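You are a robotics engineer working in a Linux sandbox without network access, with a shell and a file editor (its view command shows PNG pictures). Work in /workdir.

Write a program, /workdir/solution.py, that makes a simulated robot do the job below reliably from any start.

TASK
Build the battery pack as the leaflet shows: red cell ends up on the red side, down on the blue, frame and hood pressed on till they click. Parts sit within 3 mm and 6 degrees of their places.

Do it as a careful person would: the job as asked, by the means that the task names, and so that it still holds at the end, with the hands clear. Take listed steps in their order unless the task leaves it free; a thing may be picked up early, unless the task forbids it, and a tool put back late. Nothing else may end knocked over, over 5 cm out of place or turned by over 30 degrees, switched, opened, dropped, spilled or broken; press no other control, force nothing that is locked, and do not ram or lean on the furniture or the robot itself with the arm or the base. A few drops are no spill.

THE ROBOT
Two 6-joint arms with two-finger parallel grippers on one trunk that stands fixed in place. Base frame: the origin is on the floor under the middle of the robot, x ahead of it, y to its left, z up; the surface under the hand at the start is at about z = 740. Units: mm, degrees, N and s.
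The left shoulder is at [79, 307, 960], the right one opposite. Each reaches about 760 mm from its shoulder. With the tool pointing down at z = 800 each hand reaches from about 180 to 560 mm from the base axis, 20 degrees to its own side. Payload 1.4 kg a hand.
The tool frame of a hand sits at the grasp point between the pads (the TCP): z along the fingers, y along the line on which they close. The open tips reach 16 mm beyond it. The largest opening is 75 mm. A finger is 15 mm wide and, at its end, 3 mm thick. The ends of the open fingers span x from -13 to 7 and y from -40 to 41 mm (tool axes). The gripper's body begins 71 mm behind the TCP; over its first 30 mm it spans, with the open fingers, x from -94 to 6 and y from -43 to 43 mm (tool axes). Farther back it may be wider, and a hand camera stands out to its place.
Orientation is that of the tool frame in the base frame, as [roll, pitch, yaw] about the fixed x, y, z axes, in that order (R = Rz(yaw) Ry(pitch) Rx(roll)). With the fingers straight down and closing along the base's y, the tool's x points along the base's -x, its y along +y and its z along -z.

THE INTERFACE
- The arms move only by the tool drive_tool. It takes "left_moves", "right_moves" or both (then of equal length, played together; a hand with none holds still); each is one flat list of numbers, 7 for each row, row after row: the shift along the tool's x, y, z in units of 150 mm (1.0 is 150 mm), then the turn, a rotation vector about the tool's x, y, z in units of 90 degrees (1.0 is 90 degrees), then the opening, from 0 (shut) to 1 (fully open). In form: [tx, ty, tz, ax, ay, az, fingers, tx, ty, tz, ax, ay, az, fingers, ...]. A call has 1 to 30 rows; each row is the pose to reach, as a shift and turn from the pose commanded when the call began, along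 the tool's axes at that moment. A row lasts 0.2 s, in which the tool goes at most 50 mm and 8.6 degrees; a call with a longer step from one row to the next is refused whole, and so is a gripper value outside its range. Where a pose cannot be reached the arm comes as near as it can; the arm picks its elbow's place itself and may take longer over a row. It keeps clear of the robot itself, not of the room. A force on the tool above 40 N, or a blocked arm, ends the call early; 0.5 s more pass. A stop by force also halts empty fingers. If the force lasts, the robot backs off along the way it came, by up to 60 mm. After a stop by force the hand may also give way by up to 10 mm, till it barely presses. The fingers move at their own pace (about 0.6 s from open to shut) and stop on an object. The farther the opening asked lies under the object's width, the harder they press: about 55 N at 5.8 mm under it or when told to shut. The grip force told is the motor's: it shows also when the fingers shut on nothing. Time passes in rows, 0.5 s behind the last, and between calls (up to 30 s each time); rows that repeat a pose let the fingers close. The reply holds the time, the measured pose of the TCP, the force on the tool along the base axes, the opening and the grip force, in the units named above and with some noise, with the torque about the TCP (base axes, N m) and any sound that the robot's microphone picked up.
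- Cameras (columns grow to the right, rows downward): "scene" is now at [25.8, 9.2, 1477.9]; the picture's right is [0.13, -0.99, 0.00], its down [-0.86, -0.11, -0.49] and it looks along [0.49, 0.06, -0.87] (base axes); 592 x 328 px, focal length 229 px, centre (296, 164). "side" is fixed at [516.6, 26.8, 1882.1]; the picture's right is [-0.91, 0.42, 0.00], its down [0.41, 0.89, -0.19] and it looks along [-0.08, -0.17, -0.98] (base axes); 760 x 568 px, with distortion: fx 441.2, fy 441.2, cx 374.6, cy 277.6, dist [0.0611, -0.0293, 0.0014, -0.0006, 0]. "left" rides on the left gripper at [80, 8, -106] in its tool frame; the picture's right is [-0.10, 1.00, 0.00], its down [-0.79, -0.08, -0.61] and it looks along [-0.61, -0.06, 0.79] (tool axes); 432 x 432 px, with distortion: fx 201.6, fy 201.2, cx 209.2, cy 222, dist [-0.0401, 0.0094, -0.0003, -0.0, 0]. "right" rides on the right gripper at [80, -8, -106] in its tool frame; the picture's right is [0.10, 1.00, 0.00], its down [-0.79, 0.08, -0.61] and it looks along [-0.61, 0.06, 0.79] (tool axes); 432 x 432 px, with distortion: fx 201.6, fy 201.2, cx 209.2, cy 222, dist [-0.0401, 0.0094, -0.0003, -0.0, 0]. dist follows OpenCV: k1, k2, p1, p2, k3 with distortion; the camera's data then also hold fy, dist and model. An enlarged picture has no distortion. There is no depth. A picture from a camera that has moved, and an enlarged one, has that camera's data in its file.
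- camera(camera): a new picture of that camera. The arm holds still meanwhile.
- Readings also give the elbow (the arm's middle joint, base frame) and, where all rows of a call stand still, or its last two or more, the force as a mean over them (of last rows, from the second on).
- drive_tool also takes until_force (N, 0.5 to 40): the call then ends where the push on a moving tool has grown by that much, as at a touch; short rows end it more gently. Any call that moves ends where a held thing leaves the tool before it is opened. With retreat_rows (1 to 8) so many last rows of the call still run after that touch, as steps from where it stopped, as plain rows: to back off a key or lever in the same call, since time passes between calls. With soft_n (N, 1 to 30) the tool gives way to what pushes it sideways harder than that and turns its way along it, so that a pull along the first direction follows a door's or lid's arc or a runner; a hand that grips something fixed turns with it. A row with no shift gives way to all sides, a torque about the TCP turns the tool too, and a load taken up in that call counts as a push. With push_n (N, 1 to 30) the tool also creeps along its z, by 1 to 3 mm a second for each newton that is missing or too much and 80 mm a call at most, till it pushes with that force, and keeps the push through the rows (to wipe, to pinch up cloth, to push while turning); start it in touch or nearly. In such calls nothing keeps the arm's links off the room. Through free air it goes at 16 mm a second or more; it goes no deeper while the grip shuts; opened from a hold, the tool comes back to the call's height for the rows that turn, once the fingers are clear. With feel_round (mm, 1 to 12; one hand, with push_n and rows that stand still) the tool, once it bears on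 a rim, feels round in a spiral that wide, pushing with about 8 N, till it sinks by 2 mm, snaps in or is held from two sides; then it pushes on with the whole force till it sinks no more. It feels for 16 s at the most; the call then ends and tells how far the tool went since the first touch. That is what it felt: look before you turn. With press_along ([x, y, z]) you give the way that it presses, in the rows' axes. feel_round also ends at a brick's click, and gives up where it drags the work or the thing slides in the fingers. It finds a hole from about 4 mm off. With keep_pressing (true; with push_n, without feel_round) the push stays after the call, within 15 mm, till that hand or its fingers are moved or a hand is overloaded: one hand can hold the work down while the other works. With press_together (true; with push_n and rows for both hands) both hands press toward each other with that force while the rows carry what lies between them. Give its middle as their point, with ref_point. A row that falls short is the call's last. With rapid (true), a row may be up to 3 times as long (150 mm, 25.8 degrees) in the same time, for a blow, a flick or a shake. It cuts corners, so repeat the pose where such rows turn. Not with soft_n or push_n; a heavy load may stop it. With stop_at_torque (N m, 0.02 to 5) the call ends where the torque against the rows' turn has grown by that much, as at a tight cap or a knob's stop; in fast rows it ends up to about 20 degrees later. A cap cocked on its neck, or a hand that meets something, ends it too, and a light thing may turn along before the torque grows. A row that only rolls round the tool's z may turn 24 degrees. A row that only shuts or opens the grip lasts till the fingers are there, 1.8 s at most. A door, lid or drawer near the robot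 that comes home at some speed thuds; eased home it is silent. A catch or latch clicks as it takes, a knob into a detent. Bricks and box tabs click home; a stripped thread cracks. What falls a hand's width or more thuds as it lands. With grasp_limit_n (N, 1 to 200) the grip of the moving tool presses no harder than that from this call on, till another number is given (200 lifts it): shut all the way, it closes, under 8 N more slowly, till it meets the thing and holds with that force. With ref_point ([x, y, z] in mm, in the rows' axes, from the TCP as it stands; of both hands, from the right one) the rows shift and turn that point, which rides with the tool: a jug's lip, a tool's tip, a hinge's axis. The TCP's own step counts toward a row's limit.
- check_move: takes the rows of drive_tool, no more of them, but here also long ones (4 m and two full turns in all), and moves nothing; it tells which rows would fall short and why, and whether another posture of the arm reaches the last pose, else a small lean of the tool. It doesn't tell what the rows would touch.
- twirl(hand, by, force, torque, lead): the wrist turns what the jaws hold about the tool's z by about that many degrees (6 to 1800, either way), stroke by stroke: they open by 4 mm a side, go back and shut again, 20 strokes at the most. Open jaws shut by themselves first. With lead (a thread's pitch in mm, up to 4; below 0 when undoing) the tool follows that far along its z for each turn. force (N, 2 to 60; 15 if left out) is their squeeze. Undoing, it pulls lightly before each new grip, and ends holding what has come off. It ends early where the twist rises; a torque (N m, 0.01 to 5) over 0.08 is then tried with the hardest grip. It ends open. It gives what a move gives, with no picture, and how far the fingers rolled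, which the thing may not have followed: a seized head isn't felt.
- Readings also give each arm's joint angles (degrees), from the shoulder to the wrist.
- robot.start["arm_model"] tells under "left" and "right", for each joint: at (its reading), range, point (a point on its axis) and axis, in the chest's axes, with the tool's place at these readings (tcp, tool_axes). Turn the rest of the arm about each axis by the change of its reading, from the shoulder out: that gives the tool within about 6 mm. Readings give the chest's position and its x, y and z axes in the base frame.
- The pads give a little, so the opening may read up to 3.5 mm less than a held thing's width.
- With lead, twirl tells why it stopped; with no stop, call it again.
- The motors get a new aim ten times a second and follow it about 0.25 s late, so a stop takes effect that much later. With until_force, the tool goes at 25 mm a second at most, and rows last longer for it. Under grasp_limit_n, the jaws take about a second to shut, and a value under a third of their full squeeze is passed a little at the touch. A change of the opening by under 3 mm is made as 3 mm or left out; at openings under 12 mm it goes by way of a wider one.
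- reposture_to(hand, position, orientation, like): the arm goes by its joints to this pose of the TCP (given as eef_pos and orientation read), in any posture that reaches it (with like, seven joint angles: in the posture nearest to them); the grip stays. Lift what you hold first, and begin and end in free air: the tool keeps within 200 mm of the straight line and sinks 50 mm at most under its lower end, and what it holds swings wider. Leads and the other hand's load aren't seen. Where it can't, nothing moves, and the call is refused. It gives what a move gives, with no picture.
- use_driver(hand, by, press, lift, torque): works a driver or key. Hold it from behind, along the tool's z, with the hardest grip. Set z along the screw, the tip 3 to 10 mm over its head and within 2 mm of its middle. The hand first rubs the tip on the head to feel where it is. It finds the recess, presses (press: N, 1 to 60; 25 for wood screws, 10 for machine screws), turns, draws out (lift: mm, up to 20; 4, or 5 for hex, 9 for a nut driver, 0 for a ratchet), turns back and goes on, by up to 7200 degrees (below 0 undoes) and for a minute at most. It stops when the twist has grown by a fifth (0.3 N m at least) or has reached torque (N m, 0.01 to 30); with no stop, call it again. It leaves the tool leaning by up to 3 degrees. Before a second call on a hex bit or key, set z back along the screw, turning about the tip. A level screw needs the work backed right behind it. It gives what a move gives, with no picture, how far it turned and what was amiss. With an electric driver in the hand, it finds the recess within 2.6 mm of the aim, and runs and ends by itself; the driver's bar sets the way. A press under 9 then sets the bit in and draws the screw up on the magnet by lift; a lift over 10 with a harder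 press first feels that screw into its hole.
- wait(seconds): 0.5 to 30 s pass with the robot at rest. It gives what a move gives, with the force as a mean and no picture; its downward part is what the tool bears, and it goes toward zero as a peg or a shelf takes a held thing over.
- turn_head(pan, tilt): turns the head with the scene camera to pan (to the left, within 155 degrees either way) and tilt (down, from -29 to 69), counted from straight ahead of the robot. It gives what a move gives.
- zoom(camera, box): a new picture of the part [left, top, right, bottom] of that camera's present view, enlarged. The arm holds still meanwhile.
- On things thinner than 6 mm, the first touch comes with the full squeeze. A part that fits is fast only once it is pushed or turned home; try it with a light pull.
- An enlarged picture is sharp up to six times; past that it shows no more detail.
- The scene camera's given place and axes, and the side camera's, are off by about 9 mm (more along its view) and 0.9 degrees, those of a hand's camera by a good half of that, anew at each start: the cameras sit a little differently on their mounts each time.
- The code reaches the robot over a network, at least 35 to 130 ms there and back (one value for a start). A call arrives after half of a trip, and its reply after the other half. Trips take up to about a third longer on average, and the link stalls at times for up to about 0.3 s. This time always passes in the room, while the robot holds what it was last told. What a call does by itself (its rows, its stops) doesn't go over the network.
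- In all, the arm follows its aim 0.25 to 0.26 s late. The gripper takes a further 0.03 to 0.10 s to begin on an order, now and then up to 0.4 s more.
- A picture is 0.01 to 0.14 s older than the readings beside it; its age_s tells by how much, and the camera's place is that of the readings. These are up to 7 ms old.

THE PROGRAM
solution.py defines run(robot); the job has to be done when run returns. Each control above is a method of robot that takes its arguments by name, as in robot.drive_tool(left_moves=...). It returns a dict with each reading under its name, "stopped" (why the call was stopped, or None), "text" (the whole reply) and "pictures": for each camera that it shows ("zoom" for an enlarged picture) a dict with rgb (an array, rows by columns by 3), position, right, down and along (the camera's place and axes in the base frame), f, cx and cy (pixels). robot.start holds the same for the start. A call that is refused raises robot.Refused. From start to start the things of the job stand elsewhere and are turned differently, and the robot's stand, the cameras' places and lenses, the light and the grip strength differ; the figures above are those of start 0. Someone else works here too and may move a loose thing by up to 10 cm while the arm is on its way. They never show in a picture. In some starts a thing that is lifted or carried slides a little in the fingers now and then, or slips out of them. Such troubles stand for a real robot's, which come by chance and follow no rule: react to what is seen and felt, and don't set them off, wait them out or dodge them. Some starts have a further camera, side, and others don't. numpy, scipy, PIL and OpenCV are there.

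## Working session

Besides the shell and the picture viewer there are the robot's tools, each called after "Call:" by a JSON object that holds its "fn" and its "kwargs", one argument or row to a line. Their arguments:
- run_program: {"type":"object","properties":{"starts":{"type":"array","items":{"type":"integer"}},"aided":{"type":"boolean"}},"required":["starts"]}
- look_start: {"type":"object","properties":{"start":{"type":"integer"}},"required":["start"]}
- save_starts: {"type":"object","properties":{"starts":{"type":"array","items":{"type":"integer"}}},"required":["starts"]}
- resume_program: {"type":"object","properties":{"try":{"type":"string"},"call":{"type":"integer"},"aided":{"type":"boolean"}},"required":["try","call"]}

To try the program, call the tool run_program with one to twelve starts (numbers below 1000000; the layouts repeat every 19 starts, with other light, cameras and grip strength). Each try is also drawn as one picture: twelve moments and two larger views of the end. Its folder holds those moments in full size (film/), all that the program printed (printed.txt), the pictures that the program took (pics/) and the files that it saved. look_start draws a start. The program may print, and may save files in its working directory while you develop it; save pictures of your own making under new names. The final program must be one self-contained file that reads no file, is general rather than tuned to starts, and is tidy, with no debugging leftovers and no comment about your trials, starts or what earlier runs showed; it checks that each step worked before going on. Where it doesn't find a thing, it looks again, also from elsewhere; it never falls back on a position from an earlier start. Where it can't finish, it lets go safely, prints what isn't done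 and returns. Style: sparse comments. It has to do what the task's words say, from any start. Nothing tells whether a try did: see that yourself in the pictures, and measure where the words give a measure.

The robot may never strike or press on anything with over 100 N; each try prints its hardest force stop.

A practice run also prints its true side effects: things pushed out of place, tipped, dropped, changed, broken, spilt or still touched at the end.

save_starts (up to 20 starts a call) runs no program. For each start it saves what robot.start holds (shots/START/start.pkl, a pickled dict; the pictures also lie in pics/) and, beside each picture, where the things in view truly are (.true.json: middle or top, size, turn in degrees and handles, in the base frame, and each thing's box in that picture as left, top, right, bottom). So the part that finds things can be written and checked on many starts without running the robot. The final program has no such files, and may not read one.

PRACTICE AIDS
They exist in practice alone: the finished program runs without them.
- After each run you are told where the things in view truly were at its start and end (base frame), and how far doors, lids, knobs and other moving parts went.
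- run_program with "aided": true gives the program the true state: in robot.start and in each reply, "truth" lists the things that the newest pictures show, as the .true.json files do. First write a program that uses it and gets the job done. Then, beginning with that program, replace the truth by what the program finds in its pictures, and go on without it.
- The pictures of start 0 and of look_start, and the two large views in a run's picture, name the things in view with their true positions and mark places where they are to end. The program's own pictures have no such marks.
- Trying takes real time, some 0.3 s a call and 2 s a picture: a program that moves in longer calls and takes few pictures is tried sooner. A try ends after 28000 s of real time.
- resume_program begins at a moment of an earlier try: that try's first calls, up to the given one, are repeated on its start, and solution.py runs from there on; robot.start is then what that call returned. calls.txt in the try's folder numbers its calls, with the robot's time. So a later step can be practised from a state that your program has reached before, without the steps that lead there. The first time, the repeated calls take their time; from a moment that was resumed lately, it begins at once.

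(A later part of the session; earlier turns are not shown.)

```bash
cd /workdir && cat arm.py survey.py
```

```text
from plan import *  #dev
from trace_ import *  #dev

PLAY = np.array([.3, .5, .5, .6, .35, .3])  # degrees by which a joint trails its command
WEIGHTS = dict(plus=.68, minus=.68, frame=.3, red=.3, blue=.3, board=.2, hood=1.2)


class Trouble(Exception):
    """A step went wrong and has to be begun again."""


class Arm:
    """One arm. Its joints and its foot truly lie off from the readings by a bias that the pictures teach."""

    def __init__(self, robot, name):
        self.robot, self.name, self.side = robot, name, 1 if name == 'left' else -1
        self.origin = np.array([60, 300 * self.side, 960.])
        self.bias, self.trusted, self.lead = np.zeros(9), np.zeros(9), np.array([-PLAY, PLAY])
        self.held, self.hold, self.hop, self.gripped, self.clicks = None, None, None, 0, 0
        self.note(robot.start)
        self.aim, self.opening, self.unsure, self.seen_at, self.shunned = self.q, 75., True, self.q, []
        if name not in robot.start.get('pictures', {}): robot.start.setdefault('pictures', {}).update(robot.camera(camera=name)['pictures'])  #dev
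        self.lens = robot.start['pictures'][name]
        self.mount = inv(self.tcp) @ camera_pose(self.lens)
        self.hand, self.calibrated, self.parked = Hand(self.mount), False, False

    def note(self, reply):
        turn = Rotation.from_euler('xyz', reply[self.name + '_orientation'], degrees=True)
        self.q = ik(self.origin, pose(turn.as_matrix(), reply[self.name + '_eef_pos']))[0]
        self.width = reply[self.name + '_width']
        self.force = np.array(reply.get(self.name + '_mean force', reply[self.name + '_ft_force']))
        self.reply = reply

    @property
    def offset(self):
        return self.bias[:6]

    @property
    def foot(self):
        return self.origin + self.bias[6:]

    @property
    def tcp(self):
        return fk(self.foot, self.q + self.offset)

    def azimuth(self, point):
        return np.arctan2(point[1] - self.foot[1], point[0] - self.foot[0]) / DEG

    def reach(self, T):
        q, room = ik(self.foot, T)
        read = q - self.offset
        bend = np.maximum(read[..., 2] - 13.76, 0) * DEG
        return q, np.minimum(np.minimum(room, 516 * (1 - np.cos(bend / 2)) + 3),
                             2 * np.minimum(read - JOINT_LOW, JOINT_HIGH - read).min(-1))

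    def jump(self, q):
        """Go by the joints, which also settles where the arm is commanded to be."""
        T = fk(self.origin, q)
        angles = Rotation.from_matrix(T[:3, :3]).as_euler('xyz', degrees=True)
        self.note(self.robot.reposture_to(hand=self.name, position=T[:3, 3].tolist(), orientation=angles.tolist(),
                                          like=list(self.reply[self.name + '_joint angles'])))
        self.aim, self.unsure = q, False

    def drive(self, aims, opening=None):
        """Command these joint angles, one row each."""
        self.opening = self.opening if opening is None else float(np.clip(opening, 0, 75))
        pending, calls, last = list(aims)[::-1], [], self.aim
        while pending:
            step = untwist(inv(fk(0, last)) @ fk(0, pending[-1]))
            if norm(step[:3]) > 47 or norm(step[3:]) > 7.6:
                pending.append((last + pending[-1]) / 2)
                continue
            if not calls or len(calls[-1]) == 30 or norm(calls[-1][-1][1][3:]) > 82:
                calls.append([])
                back = inv(fk(0, last))
            last = pending.pop()
            calls[-1].append((last, untwist(back @ fk(0, last))))
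        for rows in calls:
            moves = [np.r_[move / ((150,) * 3 + (90,) * 3), self.opening / 75] for _, move in rows]
            self.note(self.robot.drive_tool(**{self.name + '_moves': np.concatenate(moves).tolist()}))
            self.aim, self.parked = rows[-1][0], False
            self.clicks += bool(re.search('heard:.*(snap|click)', self.reply['text']))
            extra(self.reply)  #dev
            if self.reply['stopped'] or re.search('out of reach|leant', self.reply['text']):
                self.aim, self.unsure = self.q, True
                raise Trouble('the %s arm %s' % (self.name, 'was stopped' if self.reply['stopped'] else 'fell short'))

    def give(self, force, point, q=None):
        """How far the command must lie beyond the joints for the tool's point to push with that force."""
        return jacobian(self.q + self.offset if q is None else q, point)[:3].T @ force / STIFFNESS

    def follow(self, qs, opening=None, free=True):
        """Move through these true postures, leading each joint by its play."""
        sag = 0
        if self.held:
            sag = self.give((0, 0, WEIGHTS[self.held.kind]), apply(inv(self.hold), self.held.middle), qs[-1])
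        qs = np.array(qs) - self.offset
        still = np.abs(qs - self.q).max(0) < .05
        lead, last, aims = np.clip(self.aim - self.q - sag, *self.lead), self.q, []
        lead[2:4] = self.lead[:, 2:4].mean(0)
        for q in qs:
            moving = (np.abs(q - last) > .004) & ~still
            lead = np.where(moving, np.where(q > last, self.lead[1], self.lead[0]), lead)
            aims.append(np.where(still, self.q, q) + lead + sag)
            last = q
        before = self.q
        self.drive(aims + aims[-1:], opening)
        lag = self.aim - self.q - sag
        self.unsure |= free and bool((np.abs(lag - lead)[~still] > 1.3).any())
        if free and not self.unsure:
            for way, known in zip((-1, 1), self.lead):
                sure = (lead == known) & ~still
                known[sure] += ((lag - known) * np.where(np.abs(self.q - before) < .1, .7, .3))[sure]
                known[:] = way * np.clip(way * known, -.3, 1.5)
        log('    mv', self.name[0], 'dq', last - before, 'err', self.q - last, 'lag', lag, level=2)  #dev
        log('    LAG', self.side, *(self.q), *np.sign(lead - self.lead.mean(0)) * ~still, *lag, *(last - before), int(free), int(bool(self.held)))  #dev

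    def glide(self, T, pace=8, **how):
        """Straight to T, gently at both ends; pace is in mm or twice degrees for a row."""
        start = self.tcp
        step = untwist(inv(start) @ T)
        t = np.linspace(0, 1, 4 + int(1.5 * max(norm(step[:3]), 2 * norm(step[3:])) / pace))[1:]
        qs, room = ik(self.foot, np.array([start @ twist(step * k) for k in t * t * (3 - 2 * t)]))
        if room.min() < -3:
            raise Trouble('a pose is out of the reach of the %s arm' % self.name)
        self.follow(qs, **how)

    def rise(self, up):
        """Straight up or, at full stretch, up and toward the shoulder."""
        inward = (self.foot - self.tcp[:3, 3]) * (1, 1, 0)
        for back in (0, .3, .6, 1.2):
            T = shift(*(inward * back / norm(inward) + (0, 0, 1)) * up) @ self.tcp
            if self.reach(T)[1] > min(self.reach(self.tcp)[1] - .5, 2):
                return self.glide(T, 5.5, free=False)

    def sweep(self, qs, opening=None):
        """Along a planned path, gently at both ends."""
        qs = np.r_[[self.q + self.offset], qs]
        Ts = np.array([fk(0, q) for q in qs])
        far = np.maximum(norm(np.diff(Ts[:, :3, 3], axis=0)), 5 * np.abs(np.diff(qs, axis=0)).max(1))
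        far = np.r_[0, np.cumsum(far)]
        t = np.linspace(0, 1, 5 + int(far[-1] / (18 if self.held else 24)))[1:]
        at = far[-1] * t * t * (3 - 2 * t)
        self.follow(np.array([np.interp(at, far, joint) for joint in qs.T]).T, opening)

    def nudge(self, T, point, height, turn):
        """Bring a point of the tool to its place in T with as few joints as the leeway in height and turn allows."""
        q = self.q + self.offset
        now, goal = self.tcp @ shift(*point), T @ shift(*point)
        wanted = np.r_[goal[:3, 3] - now[:3, 3], now[:3, :3] @ untwist(inv(now) @ goal)[3:]]
        leeway = np.array([.25, .25, height, turn, turn, turn])
        J = jacobian(q, point) / leeway[:, None]
        for joints in ([4, 5], [2, 4, 5], [1, 2, 4, 5], [1, 2, 3, 4, 5], [0, 1, 2, 4, 5], [0, 1, 2, 3, 4, 5]):
            step = np.zeros(6)
            step[joints] = np.linalg.lstsq(J[:, joints], wanted / leeway, rcond=1e-4)[0]
            if np.abs(J @ step - wanted / leeway).max() < 1:
                break
        if np.abs(step).max() > 4:
            return self.glide(T, 4)
        self.follow([q + step * k for k in (.1, .4, .8, 1)])

    def downhill(self, point):
        """Shift of a point of the tool for each mm that the shoulder alone lowers it, and the degrees that takes."""
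        way = jacobian(self.q + self.offset, point)[:3, 1]
        return way / -way[2], 1 / -way[2]

    def sink(self, point, depth):
        """Lower a point with the shoulder alone, as the wrist sticks and jumps."""
        step = np.eye(6)[1] * self.downhill(point)[1] * depth
        self.follow([self.q + self.offset + step * k for k in np.linspace(0, 1, 6)[1:]], free=False)

    def push(self, force, point):
        """Press down with a point of the tool, beyond the joints' play, and ease off again."""
        per_newton = self.give((.08 * (force > 8), 0, -1), point)
        play = np.where(per_newton > 0, self.lead[1], self.lead[0]) * np.minimum(np.abs(per_newton) / .15, 1)
        ramp = np.r_[force * np.array([.1, .3, .55, .8, 1, 1, 1, 1]), np.minimum(force, (force * .6, force * .3, 1))]
        start = apply(self.tcp, point)  #dev
        self.drive([self.q + play + per_newton * f for f in ramp])
        self.drive([self.q] * 2)
        log('    push', force, 'moved', apply(self.tcp, point) - start, 'clicks', self.clicks)  #dev

    def set_fingers(self, opening):
        self.drive([self.aim] * 4, opening)

    def zoom(self, box):
        view = View(self.robot.zoom(camera=self.name, box=[float(v) for v in box])['pictures']['zoom'])
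        view.cam = self.tcp @ self.mount
        return view

    def pixels(self, points):
        X = apply(inv(self.tcp @ self.mount), points)
        return X[:, :2] / np.maximum(X[:, 2:], 20) * self.lens['f'] + (self.lens['cx'], self.lens['cy'])

    def has_in_view(self, thing):
        uv = self.pixels(apply(thing.T, thing.shape.corners()))
        return ((uv > 0) & (uv < self.lens['rgb'].shape[1::-1])).all(1).mean() > .7

    def look(self, points):
        """An enlarged picture that holds these points of the room."""
        uv, size = self.pixels(points), np.array(self.lens['rgb'].shape[1::-1])
        lo, hi = np.clip(uv.min(0), 0, size), np.clip(uv.max(0), 0, size)
        side = np.clip((hi - lo).max() + 8, 76, size.min() - 60)
        corner = np.clip((lo + hi - side) / 2, 0, size - side)
        return self.zoom(np.r_[corner, corner + side])

    def find_mount(self):
        """Where the camera truly sits, from how it sees the fingers."""
        self.set_fingers(55)
        centre = np.array([self.lens['cx'], self.lens['cy']])
        view = self.zoom(np.r_[centre - (75, 55), centre + (75, 95)])
        shape, T = finger_outline(self.width), inv(self.mount)
        guess = slide(view, shape, [shift(0, 0, z) @ T for z in range(-18, 19, 3)], 70)
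        T, quality, _ = refine(view, shape, guess, (6, 6, 6, .5, .5, .5), reach=(8, 5, 3, 3), prior=T)
        log('mount', self.name, untwist(self.mount @ T), quality)  #dev
        snap('mount', view, [(shape, T)])  #dev
        if quality > .55:
            self.mount, self.calibrated = inv(T), True
            self.hand = Hand(self.mount)
        return self.calibrated
from parts import *  #dev


def stitch(full, tiles):
    """One large picture from enlarged parts of the head camera's view."""
    f = tiles[0]['f']
    k = f / full['f']
    size = tuple(np.round(np.array(full['rgb'].shape[1::-1]) * k).astype(int))
    coarse = cv2.resize(full['rgb'], size, interpolation=cv2.INTER_LINEAR).astype(np.float32)
    out, cx, cy = coarse.copy(), full['cx'] * k, full['cy'] * k
    for tile in tiles:
        s = f / tile['f']
        M = np.array([[s, 0, cx - tile['cx'] * s], [0, s, cy - tile['cy'] * s]])
        part = cv2.warpAffine(tile['rgb'].astype(np.float32), M, size, borderValue=(-1e4,) * 3)
        ok = part[..., 0] >= 0
        out[ok] = part[ok] * np.median((coarse[ok] + 1) / (part[ok] + 1), axis=0)
    return dict(full, rgb=np.clip(out, 0, 255).astype(np.uint8), f=f, cx=cx, cy=cy)


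def spread_out(spots, yaws, rest):
    poses = np.tile([pose(rz(a), (0, 0, TABLE)) @ rest for a in yaws], (len(spots), 1, 1, 1))
    poses[..., :2, 3] += np.asarray(spots)[:, None]
    return poses.reshape(-1, 4, 4)


def loose(T, along, yaw, firm=.3, tilt=.3):
    """Spread of a pose that may slide and turn on the bench, in the thing's own axes."""
    up = np.abs(T[2, :3]) > .7
    return np.r_[np.where(up, firm, along), np.where(up, yaw, tilt)]


class Survey:
    """What one picture shows on the bench."""
    STEP = 4.
    # kind, way of resting, colour, height of that colour, size, turns to try, least score
    SOUGHT = [('holder', UPRIGHT, 'yellow', 22, 90, range(0, 180, 4), .55),
              ('frame', UPRIGHT, 'white', 12, 60, range(0, 180, 4), .5),
              ('board', UPRIGHT, 'green', 3, 50, range(0, 360, 6), .45),
              ('red', UPRIGHT, 'red', 8, 50, range(0, 360, 4), .55),
              ('blue', UPRIGHT, 'blue', 8, 50, range(0, 360, 4), .55),
              ('hood', HOOD_LYING, 'clear', 32, 70, range(0, 360, 10), .5),
              ('hood', UPRIGHT, 'clear', 42, 70, range(0, 180, 10), .5),
              ('hood', HOOD_ON_END, 'clear', 54, 70, range(0, 360, 10), .5),
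              ('plus', UPRIGHT, 'green', 30, 20, [0], .55),
              ('minus', UPRIGHT, 'green', 45, 20, [0], .5),
              ('plus', CELL_LYING, 'green', 12, 30, range(0, 360, 10), .7)]

    def __init__(self, view):
        self.view, self.eye = view, inv(view.cam)
        xs, ys = np.arange(130, 900, self.STEP), np.arange(-800, 820, self.STEP)
        self.xy = grid(xs, ys, 0)[:, :2].reshape(len(xs), -1, 2)
        middle = (np.abs(self.xy - (400, 0)) < (170, 400)).all(2) & (self.plan(view.level, 0) > 0)
        self.maps = view.colours(np.median(self.plan(view.img, 0)[middle], axis=0))
        bare = cv2.morphologyEx((self.plan(self.maps['bench'], 0) > .5).astype(np.uint8), cv2.MORPH_OPEN, np.ones((5, 5)))
        label = cv2.connectedComponents(bare, connectivity=4)[1]
        self.bare = label == np.bincount(label[label > 0]).argmax()
        self.walls = self.find_leaflet() + self.find_bins()
        hull = cv2.convexHull(cv2.findNonZero(self.bare.astype(np.uint8)))
        self.bench = cv2.fillConvexPoly(np.zeros_like(bare), hull, 1) > 0
        for wall in self.walls:
            self.bench &= ~self.covered(wall, 0)

    def plan(self, img, z):
        """The picture as a plan of the level z over the bench."""
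        uv = self.view.pixel(apply(self.eye, np.dstack([self.xy, np.full(self.xy.shape[:2], TABLE + z)])))
        return (self.view.sample(img, uv).T * self.view.inside(uv, 0).T).T

    def covered(self, thing, z):
        X = np.c_[self.xy.reshape(-1, 2), np.full(self.xy[..., 0].size, TABLE + z)]
        eye = self.view.cam[:3, 3]
        beyond = eye + (X - eye) * (eye[2] - TABLE + 9) / (eye[2] - TABLE - z)
        back = inv(thing.T)
        return thing.shape.hides(apply(back, eye), apply(back, beyond), 2).reshape(self.xy.shape[:2])

    def blobs(self, colour, least):
        mask = cv2.morphologyEx((self.plan(self.maps[colour], 0) > .4).astype(np.uint8), cv2.MORPH_CLOSE, np.ones((3, 3)))
        n, label, stats, _ = cv2.connectedComponentsWithStats(mask)
        return [self.xy[label == i] for i in range(1, n) if stats[i, 4] * self.STEP ** 2 > least]

    def find_leaflet(self):
        found = [b for b in self.blobs('white', 7000) if b[:, 0].max() > 880 and abs(b[:, 1].mean()) < 450]
        if not found:
            return []
        blob = max(found, key=len)
        foot = np.array([(blob[blob[:, 1] == y, 0].min(), y) for y in np.unique(blob[:, 1])])
        slope, x0 = max(((s, x - s * y) for s in np.arange(-.3, .3, .01) for x, y in foot[::6]),
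                        key=lambda line: (np.abs(foot[:, 0] - line[0] * foot[:, 1] - line[1]) < 5).sum())
        ys = foot[np.abs(foot[:, 0] - slope * foot[:, 1] - x0) < 7, 1]
        middle, half = (ys.min() + ys.max()) / 2, max(np.ptp(ys) / 2, 420 - np.ptp(ys) / 2) + 4
        s = Shape()
        s.box(0, 200, -half, half, -10, 300, '')
        return [Thing('wall', pose(rz(-np.arctan(slope) / DEG) @ ry(24), (x0 + slope * middle, middle, TABLE)), s)]

    def find_bins(self):
        walls = []
        for side in (-1, 1):
            found = [b for b in self.blobs('blue', 4000) if side * b[:, 1].mean() > 250]
            if found:
                blob = np.vstack(found)
                x, y = np.percentile(blob[:, 0], .5) - 4, side * (np.percentile(side * blob[:, 1], 1) - 4)
                s = Shape()
                for back, top in ((0, 85), (20, 175), (120, 240)):
                    s.box(0, 500, side * back, side * 350, 0, top, '')
                walls.append(Thing('wall', shift(x, y, TABLE), s))
        return walls

    def search(self, kind, rest, colour, height, size, yaws, least, taken, count):
        """The best places for one way that a part can rest, each with its score."""
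        shape, k = SHAPES[kind], int(size / self.STEP) | 1
        level = self.plan(self.maps[colour], height)
        dense = cv2.blur(level, (k, k)) * self.bench * (cv2.blur(level, (31, 31)) < (.4 if kind in CELLS else 2))
        for other in taken:
            dense = dense * ~self.covered(other, height)
        peak = (dense > .08) & (dense > (.35 if kind in CELLS else .75) * cv2.dilate(dense, np.ones((k, k))))
        spots = self.xy[peak][np.argsort(-dense[peak])[:1500]]
        if not len(spots):
            return []
        poses, found = spread_out(spots, yaws, rest), []
        score = np.concatenate([painted(self.view, self.maps, shape, self.eye @ poses[i:i + 4000])
                                for i in range(0, len(poses), 4000)])
        spots, turn = np.repeat(spots, len(yaws), 0), np.arange(len(score)) % len(yaws)
        while len(found) < count and score.max() > least:
            near = norm(spots - spots[score.argmax()]) < size * .7
            sectors = [turn // 3 == j for j in range(len(yaws) // 3)] if kind == 'hood' else [True]
            found.append(max((self.fit(kind, poses[np.where(near & sector, score, -1).argmax()]) for sector in sectors),
                             key=lambda c: c[0]))
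            score[near] = -1
        return found

    def fit(self, kind, rest):
        shape, T = SHAPES[kind], self.eye @ rest
        T = slide(self.view, shape, [T], 14 if kind == 'hood' else 6)
        ray = apply(self.view.cam, T[:3, 3]) - self.view.cam[:3, 3]
        T = self.eye @ pose(rest[:3, :3], self.view.cam[:3, 3] + ray * (rest[2, 3] - self.view.cam[2, 3]) / ray[2])
        T, quality, _ = refine(self.view, shape, T, loose(rest, 6, 6), reach=(6, 4, 3))
        thing = Thing(kind, self.view.cam @ T)
        thing.note = (quality, painted(self.view, self.maps, shape, T[None])[0])  #dev
        score = quality + min(1, painted(self.view, self.maps, shape, T[None])[0])
        return score * (quality > (.45 if kind in CELLS else .25)), thing

    def find_base(self):
        found = self.search('base', UPRIGHT, 'black', 44, 60, range(-180, 180, 6), .6, [], 1)
        return found[0][1] if found and found[0][0] > 1 else None

    def find_parts(self, kinds, taken):
        """The holder and the listed parts, as far as they are seen outside the things already taken."""
        wanted, found, candidates = list(kinds) + ['holder'], [], []
        for kind, *how in self.SOUGHT:
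            if kind in wanted or kind in CELLS and set(CELLS) & set(wanted):
                candidates += self.search(kind, *how, taken, 12 if kind in CELLS else 1)
        self.all = candidates  #dev
        for score, thing in sorted(candidates, key=lambda c: (c[1].kind in CELLS and lean(c[1].T) > 45, -c[0])):
            rivals = [t for t in found if t.kind != 'holder' and thing.kind != 'holder']
            least = 1.1 if thing.kind not in CELLS else 1.45 if lean(thing.T) > 45 else 1.2
            if score < least or any(self.overlap(thing, rival) for rival in rivals):
                continue
            if thing.kind == 'plus' and lean(thing.T) > 45 and 'minus' in wanted:
                thing = Thing('minus', thing.T @ pose(rx(180), (0, 0, 70)))
            if thing.kind in wanted:
                wanted.remove(thing.kind)
                found.append(thing)
        for holder in (t for t in found if t.kind == 'holder'):
            for thing in found:
                ray = self.view.cam[:3, 3] - thing.centre
                T = shift(*ray * (4 if thing.kind in CELLS and lean(thing.T) < 45 else 22) / ray[2]) @ thing.T
                if thing is not holder and holder.shape.distance(apply(inv(holder.T) @ T, thing.middle) * (1, 1, 0)) <= 0:
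                    thing.T = thing.rough = T
        return found

    def overlap(self, thing, other):
        back, eye = inv(other.T), self.view.cam[:3, 3]
        return other.shape.hides(apply(back, eye), apply(back, [eye + (thing.centre - eye) * 1.2]), 0)[0]
```

Call:
{"fn": "run_program", "kwargs": {
  "starts": [38,40,41,43]
}}

```text
start 38: the program ran to its end; ended at 907 s after 776 calls; force stops 0; side effects: none; picture: runs/033_start38/film.png
truly, at the start (base frame, mm): green pack cell middle [613.0, 86.0, 775.0], turned -39.0 degrees; green pack cell middle [519.0, 355.0, 775.0], turned -179.0 degrees; green pack cell middle [417.0, -35.0, 775.0], turned 68.0 degrees; green pack cell middle [500.0, 143.0, 779.0], turned -95.0 degrees; green pack cell middle [454.0, 197.0, 779.0], turned -95.0 degrees; green pack cell middle [508.0, 242.0, 779.0], turned -95.0 degrees; red bus bar middle [463.0, -233.0, 754.0], turned -24.0 degrees; blue bus bar middle [423.0, -150.0, 754.0], turned -162.0 degrees; green circuit board middle [425.0, -397.0, 749.0], turned 97.0 degrees; white spacer frame middle [318.0, 59.0, 749.0], turned -158.0 degrees; clear pack hood middle [553.0, -473.0, 773.0], turned 1.0 degrees; thing middle [521.0, 565.0, 778.0], turned -90.0 degrees; yellow cell holder middle [479.0, 195.0, 751.0], turned -95.0 degrees; pack base middle [580.0, -40.0, 781.0], turned -90.0 degrees; thing middle [627.0, 565.0, 778.0], turned -90.0 degrees
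truly, at the end (base frame, mm): green pack cell middle [613.0, 86.0, 775.0], turned -39.0 degrees; green pack cell middle [519.0, 355.0, 775.0], turned -179.0 degrees; green pack cell middle [417.0, -35.0, 775.0], turned 68.0 degrees; green pack cell middle [553.0, 117.0, 751.0], turned -176.0 degrees; green pack cell middle [592.0, -40.0, 789.0], turned -115.0 degrees; green pack cell middle [592.0, -66.0, 789.0], turned -65.0 degrees; red bus bar middle [463.0, -233.0, 754.0], turned -24.0 degrees; blue bus bar middle [423.0, -150.0, 754.0], turned -162.0 degrees; green circuit board middle [425.0, -397.0, 749.0], turned 97.0 degrees; white spacer frame middle [318.0, 59.0, 749.0], turned -158.0 degrees; clear pack hood middle [553.0, -473.0, 773.0], turned 1.0 degrees
Not done: cell with its red end down, cell with its red end up, cell with its red end up, cell with its red end up, frame, blue bus bar, red bus bar, circuit board, hood

start 40: the program ran to its end; ended at 666 s after 672 calls; force stops 0; side effects: none; picture: runs/033_start40/film.png
truly, at the start (base frame, mm): green pack cell middle [457.0, 298.0, 775.0], turned -2.0 degrees; green pack cell middle [441.0, 24.0, 775.0], turned 162.0 degrees; green pack cell middle [647.0, 108.0, 775.0], turned -110.0 degrees; green pack cell middle [485.0, 140.0, 779.0], turned -90.0 degrees; green pack cell middle [435.0, 190.0, 779.0], turned -90.0 degrees; green pack cell middle [485.0, 240.0, 779.0], turned -90.0 degrees; red bus bar middle [444.0, -323.0, 754.0], turned -161.0 degrees; blue bus bar middle [453.0, -153.0, 754.0], turned 105.0 degrees; green circuit board middle [355.0, -200.0, 749.0], turned 82.0 degrees; white spacer frame middle [495.0, -516.0, 749.0], turned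 145.0 degrees; clear pack hood middle [224.0, -263.0, 773.0], turned 104.0 degrees; thing middle [521.0, 515.0, 778.0], turned -90.0 degrees; yellow cell holder middle [460.0, 190.0, 751.0], turned -90.0 degrees; pack base middle [580.0, -90.0, 781.0], turned -90.0 degrees; thing middle [627.0, 515.0, 778.0], turned -90.0 degrees; thing middle [521.0, 725.0, 778.0], turned -90.0 degrees
truly, at the end (base frame, mm): green pack cell middle [457.0, 298.0, 775.0], turned -2.0 degrees; green pack cell middle [441.0, 24.0, 775.0], turned 162.0 degrees; green pack cell middle [647.0, 108.0, 775.0], turned -110.0 degrees; green pack cell middle [562.0, 69.0, 751.0], turned -179.0 degrees; green pack cell middle [592.0, -90.0, 789.0], turned -120.0 degrees; green pack cell middle [592.0, -116.0, 789.0], turned -79.0 degrees; red bus bar middle [444.0, -323.0, 754.0], turned -161.0 degrees; blue bus bar middle [453.0, -153.0, 754.0], turned 105.0 degrees; green circuit board middle [355.0, -200.0, 749.0], turned 82.0 degrees; white spacer frame middle [495.0, -516.0, 749.0], turned 145.0 degrees; clear pack hood middle [224.0, -263.0, 773.0], turned 104.0 degrees
Not done: cell with its red end down, cell with its red end up, cell with its red end up, cell with its red end up, frame, blue bus bar, red bus bar, circuit board, hood

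start 41: the program ran to its end; ended at 808 s after 733 calls; force stops 0; side effects: none; picture: runs/033_start41/film.png
truly, at the start (base frame, mm): green pack cell middle [499.0, 214.0, 775.0], turned 6.0 degrees; green pack cell middle [372.0, -6.0, 775.0], turned -160.0 degrees; green pack cell middle [476.0, -236.0, 775.0], turned -111.0 degrees; green pack cell middle [592.0, 28.0, 779.0], turned -115.0 degrees; green pack cell middle [568.0, 95.0, 779.0], turned -115.0 degrees; green pack cell middle [634.0, 119.0, 779.0], turned -115.0 degrees; red bus bar middle [412.0, -177.0, 754.0], turned -172.0 degrees; blue bus bar middle [553.0, -192.0, 754.0], turned -72.0 degrees; green circuit board middle [499.0, -58.0, 749.0], turned -93.0 degrees; white spacer frame middle [509.0, -333.0, 749.0], turned -179.0 degrees; clear pack hood middle [475.0, -476.0, 773.0], turned 87.0 degrees; thing middle [571.0, 465.0, 778.0], turned -90.0 degrees; thing middle [571.0, 675.0, 778.0], turned -90.0 degrees; pack base middle [630.0, -140.0, 781.0], turned -90.0 degrees; thing middle [677.0, 465.0, 778.0], turned -90.0 degrees
truly, at the end (base frame, mm): green pack cell middle [499.0, 214.0, 775.0], turned 6.0 degrees; green pack cell middle [372.0, -6.0, 775.0], turned -160.0 degrees; green pack cell middle [476.0, -236.0, 775.0], turned -111.0 degrees; green pack cell middle [515.0, -62.0, 751.0], turned 162.0 degrees; green pack cell middle [642.0, -141.0, 789.0], turned -136.0 degrees; green pack cell middle [642.0, -167.0, 789.0], turned 17.0 degrees; red bus bar middle [412.0, -177.0, 754.0], turned -172.0 degrees; blue bus bar middle [553.0, -192.0, 754.0], turned -72.0 degrees; green circuit board middle [475.0, -57.0, 749.0], turned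 -123.0 degrees; white spacer frame middle [509.0, -333.0, 749.0], turned -179.0 degrees; clear pack hood middle [475.0, -476.0, 773.0], turned 87.0 degrees
Not done: cell with its red end down, cell with its red end up, cell with its red end up, cell with its red end up, frame, blue bus bar, red bus bar, circuit board, hood

start 43: the program ran to its end; ended at 1269 s after 1016 calls; force stops 0; side effects: none; picture: runs/033_start43/film.png
truly, at the start (base frame, mm): green pack cell middle [464.0, 456.0, 775.0], turned 21.0 degrees; green pack cell middle [570.0, 77.0, 775.0], turned -17.0 degrees; green pack cell middle [488.0, 143.0, 775.0], turned 130.0 degrees; green pack cell middle [597.0, 266.0, 779.0], turned -103.0 degrees; green pack cell middle [560.0, 326.0, 779.0], turned -103.0 degrees; green pack cell middle [620.0, 363.0, 779.0], turned -103.0 degrees; red bus bar middle [656.0, -124.0, 754.0], turned 67.0 degrees; blue bus bar middle [531.0, -228.0, 754.0], turned -130.0 degrees; green circuit board middle [420.0, 47.0, 749.0], turned -117.0 degrees; white spacer frame middle [445.0, -90.0, 749.0], turned -160.0 degrees; clear pack hood middle [372.0, -341.0, 773.0], turned -20.0 degrees
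truly, at the end (base frame, mm): green pack cell middle [501.0, 399.0, 751.0], turned 28.0 degrees; green pack cell middle [667.0, 34.0, 789.0], turned -160.0 degrees; green pack cell middle [666.0, 60.0, 789.0], turned 120.0 degrees; green pack cell middle [693.0, 34.0, 789.0], turned -175.0 degrees; green pack cell middle [692.0, 86.0, 789.0], turned -144.0 degrees; green pack cell middle [692.0, 60.0, 789.0], turned -146.0 degrees; red bus bar middle [656.0, -124.0, 754.0], turned 67.0 degrees; blue bus bar middle [531.0, -228.0, 754.0], turned -130.0 degrees; green circuit board middle [420.0, 47.0, 749.0], turned -117.0 degrees; white spacer frame middle [445.0, -90.0, 749.0], turned -160.0 degrees; clear pack hood middle [372.0, -341.0, 773.0], turned -20.0 degrees
Not done: cell with its red end up, frame, blue bus bar, red bus bar, circuit board, hood
```

```bash
cd /workdir; export V="offset\|LAG\|  mv "; ./lg 033_start38 FORCED | cut -c1-220 | head -120
```

```text
FORCED DROP at [561.6 31.38 889.27]
TROUBLE forced drop [93.6]
survey [('board', [425, -397], 0), ('red', [466, -232], 0), ('blue', [427, -148], 0), ('hood', [552, -474], 89), ('frame', [325, 65], 0), ('holder', [487, 199], 0), ('plu
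TAKE minus right final q [50.7 59.38 67.23 1.43 0.6 0.37] cost 4.23 [109.0]
 see 14 r minus q 0.79 moved [-1.92 0.67 3.89 0.7 0.03 -0. ]
 see 15 r minus q 0.81 moved [1.36 -1.64 -0.45 0.61 0.19 0. ]
 servo [-0.01 -2.1 -2.62] 0.48
 see 16 r minus q 0.79 moved [-0.2 0.6 -0.13 0.6 0.15 0. ]
 servo [-0. -0.14 -0.15] 0.43
 see 17 r minus q 0.82 moved [0.47 0.86 0.57 -0.36 -0.18 -0. ]
 servo [-0.55 0.88 -2.37] 0.25
 see 18 r minus q 0.83 moved [0.11 0.24 0.01 0.13 -0.34 0. ]
 servo [-0.47 0.45 -0.65] 0.23
 gripped 19.40 21
 see 19 r minus q 0.81 moved [-3.44 -0.34 -0.15 0.46 -0.65 -0. ]
INSERT minus q [24.25 46.75 81.33 0.31 -4.44 -3.89] [170.8]
 see 20 r base q 0.79 moved [-0.01 -3.72 -3. -0.65 -0.08 -0.38]
 see 21 r minus q 0.81 moved [-0.02 0.1 -0.03 0.07 0.12 0. ]
 see 22 r base q 0.78 moved [-0.47 1.97 -0.41 0.12 -0.28 0.26]
 see 23 r minus q 0.78 moved [-0.17 -0.14 0.04 -0.2 0.11 -0. ]
 servo [-1.28 0.45 -0.67] 0.28
 see 24 r base q 0.76 moved [0.16 0.91 -0.2 -0.14 0.22 -0.01]
 see 25 r minus q 0.80 moved [0.16 0.06 -0. 0.05 0.23 0. ]
 servo [1.05 1.06 1.17] 0.36
 see 26 r base q 0.77 moved [-0.18 -0.01 -0.2 -0.16 0.15 -0.12]
 see 27 r minus q 0.80 moved [0.36 0.32 -0.04 0.41 0. -0. ]
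 servo [-0.78 0.09 -0.22] 0.36
 sunk -1.97
 see 28 r base q 0.77 moved [-0.56 -0.49 0.19 0.01 -0.16 0.19]
 see 29 r minus q 0.83 moved [1.87 -0.23 0.04 -0.35 0.18 0. ]
 inserted [-0.46 0.07 -2.12 -0.37 0.06 -0.16] [1.1 0.5 -0.4]
 see 30 r base q 0.77 moved [0.09 -0.23 0.26 0.03 -0.03 -0.09]
 seated 31 minus 0.76 [1.04 0.69 0.25 0.08 0.28 -0. ]
TAKE minus left final q [-4.77 28.56 131.58 -36.09 4.35 2.92] cost 4.54 [193.7]
 see 32 l minus q 0.75 moved [-2.25 -8. -1.1 0.62 -0.5 -0. ]
 see 33 l minus q 0.80 moved [-1.11 1.11 -0.72 0.76 0.34 0. ]
 servo [-0.19 1.04 0.4 ] 0.35
 see 34 l minus q 0.78 moved [1.13 2.17 1.82 0.26 -1.65 -0. ]
 servo [0.02 1.18 1.3 ] 0.60
 gripped 19.70 21
 see 35 l minus q 0.77 moved [-2.07 -0.56 -0.16 0.47 -1.71 0. ]
FORCED DROP at [567.71 153.48 898.77]
TROUBLE forced drop [230.4]
survey [('holder', [485, 196], 0), ('red', [466, -228], 0), ('board', [427, -391], 0), ('blue', [427, -145], 0), ('hood', [554, -468], 89), ('frame', [323, 65], 0), ('plu
TAKE minus left stage q [-16.41 64.74 59.23 29.11 -24.86 -39.62] cost 22.29 [245.1]
 see 36 l minus q 0.82 moved [1.06 0.42 -4.76 -0.43 -0.73 0. ]
 see 37 l minus q 0.78 moved [0.34 -0.19 -0.2 0.04 -0.39 0. ]
 servo [-0.85 -0.02 -2.2 ] 0.35
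 see 38 l minus q 0.59 moved [-0.67 0.03 -0.78 0.47 1.65 -0. ]
 see 39 l minus q 0.61 moved [-0.72 0.02 -0.83 0.43 1.73 0. ]
 servo [-0.92 0.3 -0.39] 0.64
 gripped 19.70 21
 see 40 l minus q 0.71 moved [0.24 -0.96 0.52 -0.83 -0.83 -0. ]
 TEXT 303.30 stopped in row 8 (left hand): the held thing left the tool; the commanded pose is now the measured one
TROUBLE the left arm was stopped [303.3]
survey [('holder', [484, 196], 0), ('board', [429, -390], 0), ('red', [468, -228], 0), ('blue', [428, -145], 0), ('hood', [555, -468], 89), ('frame', [325, 65], 0), ('plu
TAKE minus left stage q [-16.71 62.41 63.81 27.49 -25.51 -41.07] cost 22.05 [317.9]
 see 41 l minus q 0.81 moved [1.58 0.21 -2.99 -0.35 -0.72 0. ]
 see 42 l minus q 0.76 moved [0.17 -0.37 -0.31 -0.01 -0.54 0. ]
 servo [-0.58 -0.6 -0.93] 0.31
 see 43 l minus q 0.59 moved [-0.17 0.04 -0.25 0.3 0.81 0. ]
 see 44 l minus q 0.59 moved [-0.29 0.08 -0.53 0.4 0.93 0. ]
TROUBLE the cell with its red end down is not where it was [364.9]
survey [('holder', [484, 195], 0), ('red', [468, -228], 0), ('board', [430, -390], 0), ('blue', [429, -145], 0), ('hood', [556, -468], 89), ('frame', [325, 66], 0), ('plu
TAKE minus left stage q [-10.6 66.56 52.77 39.12 -5.68 -41.35] cost 25.87 [380.4]
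 see 45 l minus q 0.83 moved [2.08 -0.21 -2.42 -0.47 -0.77 0. ]
 see 46 l minus q 0.81 moved [0.44 -0.27 0.1 -0.11 -0.55 0. ]
 servo [0.82 0.38 0.51] 0.56
 see 47 l minus q 0.79 moved [0.18 0.31 0.19 -0.02 -0.35 -0. ]
 servo [-0.07 0.84 -0.58] 0.31
 gripped 19.70 21
 see 48 l minus q 0.76 moved [0.65 -1.14 0.27 -0.1 -0.17 -0. ]
 see 49 l minus q 0.79 moved [0.07 0.05 0.05 0.47 -0. 0. ]
 push 1 moved [-0.14 -0.91 -0.31] clicks 0
 down [1.91 -1.79 0.21 -0.05 -0.06 -0.43] 19.70
 see 50 l minus q 0.82 moved [1.55 -9.4 -0.36 -0.18 -0.25 0. ]
TAKE minus left final q [-28.53 43.83 107.5 47.74 -11.19 29.3 ] cost 5.60 [454.4]
 see 51 l minus q 0.82 moved [-0.1 -1.64 -2.55 -0.08 -0.03 -0. ]
 see 52 l minus q 0.81 moved [-0.01 -0.05 0.23 0.01 0.01 0. ]
 servo [0.03 -0.09 0.16] 0.35
 see 53 l minus q 0.82 moved [-0.08 0.28 0.23 -0.13 0.12 -0. ]
 servo [0.08 1.11 0.18] 0.27
 gripped 19.70 21
 see 54 l minus q 0.82 moved [-0.31 0.29 -0.02 0.56 -0.45 0. ]
INSERT minus q [-34.48 53.65 82.9 -24.16 -3.92 -1.95] [469.7]
 see 55 l base q 0.72 moved [-3.19 -3.66 3.46 -0.24 0.25 0.07]
 see 56 l minus q 0.75 moved [0.83 -0.04 0.14 -0.1 -0.51 -0. ]
 see 57 l base q 0.70 moved [-2.39 -2.14 0.07 0.11 0.26 -0.12]
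 see 58 l minus q 0.75 moved [0.57 -0.15 -0.01 -0.22 -0.47 -0. ]
 servo [-2.93 -4.35 -0.22] 0.67
 see 59 l base q 0.72 moved [-0.04 0.54 0.17 0.12 0.04 0.07]
 see 60 l minus q 0.76 moved [0.44 -0.14 -0.04 -0.09 -0.12 -0. ]
 servo [-0.06 1.01 0.08] 1.26
 see 61 l base q 0.76 moved [-0.21 -0.39 -0.28 -0.18 -0.07 -0.21]
 see 62 l minus q 0.73 moved [0.09 0.15 -0.03 0.47 0.17 0. ]
 servo [-0.08 -0.17 -1.34] 0.20
 see 63 l base q 0.77 moved [-0.28 -0.16 0.58 -0.2 -0.25 -0.13]
 see 64 l minus q 0.74 moved [1.04 -0.77 0.11 -0.82 -0.72 -0. ]
 servo [-0.54 0.34 -0.99] 0.67
 sunk -1.00
 push 1 moved [0.73 0.98 -0.91] clicks 0
 see 65 l base q 0.76 moved [0.5 1.09 0.01 -0.04 -0.23 0.49]
 see 66 l minus q 0.79 moved [0.23 0.94 0.15 1.11 0.12 0. ]
 inserted [1.83 -0.28 2.02 0.19 -0.83 -0.18] [0.6 -0.8 -0.6]
 see 67 l base q 0.76 moved [-0.06 0.04 0.29 0.05 0.13 0.02]
 seated 68 minus 0.79 [2.1 -1.53 -0. 0.49 0.71 -0. ]
TROUBLE the cell with its red end down is not seen [502.5]
survey [('board', [430, -389], 0), ('holder', [483, 195], 0), ('red', [468, -227], 0), ('blue', [429, -144], 0), ('hood', [555, -467], 89), ('frame', [326, 66], 0), ('plu
TROUBLE the cell with its red end down is not seen [518.0]
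survey [('holder', [483, 195], 0), ('red', [468, -227], 0), ('board', [430, -389], 0), ('blue', [428, -144], 0), ('hood', [555, -467], 89), ('frame', [326, 66], 0), ('plu
TROUBLE the cell with its red end down is not seen [518.0]
survey [('holder', [483, 195], 0), ('board', [430, -389], 0), ('red', [468, -227], 0), ('blue', [429, -144], 0), ('hood', [555, -467], 89), ('frame', [326, 66], 0), ('plu
TROUBLE the cell with its red end down is not seen [518.0]
survey [('holder', [483, 195], 0), ('red', [468, -227], 0), ('board', [430, -389], 0), ('blue', [429, -144], 0), ('hood', [555, -467], 89), ('frame', [326, 66], 0), ('plu
TROUBLE the cell with its red end down is not seen [518.0]
survey [('holder', [483, 195], 0), ('red', [468, -227], 0), ('board', [430, -389], 0), ('hood', [555, -467], 89), ('blue', [428, -144], 0), ('frame', [326, 66], 0), ('plu
TROUBLE the cell with its red end down is not seen [518.0]
survey [('red', [468, -227], 0), ('board', [430, -389], 0), ('holder', [483, 195], 0), ('hood', [555, -467], 89), ('blue', [428, -144], 0), ('frame', [326, 66], 0), ('plu
TROUBLE the cell with its red end down is not seen [518.0]
survey [('holder', [483, 195], 0), ('red', [468, -227], 0), ('board', [430, -389], 0), ('hood', [555, -467], 89), ('blue', [428, -144], 0), ('frame', [326, 66], 0), ('plu
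```

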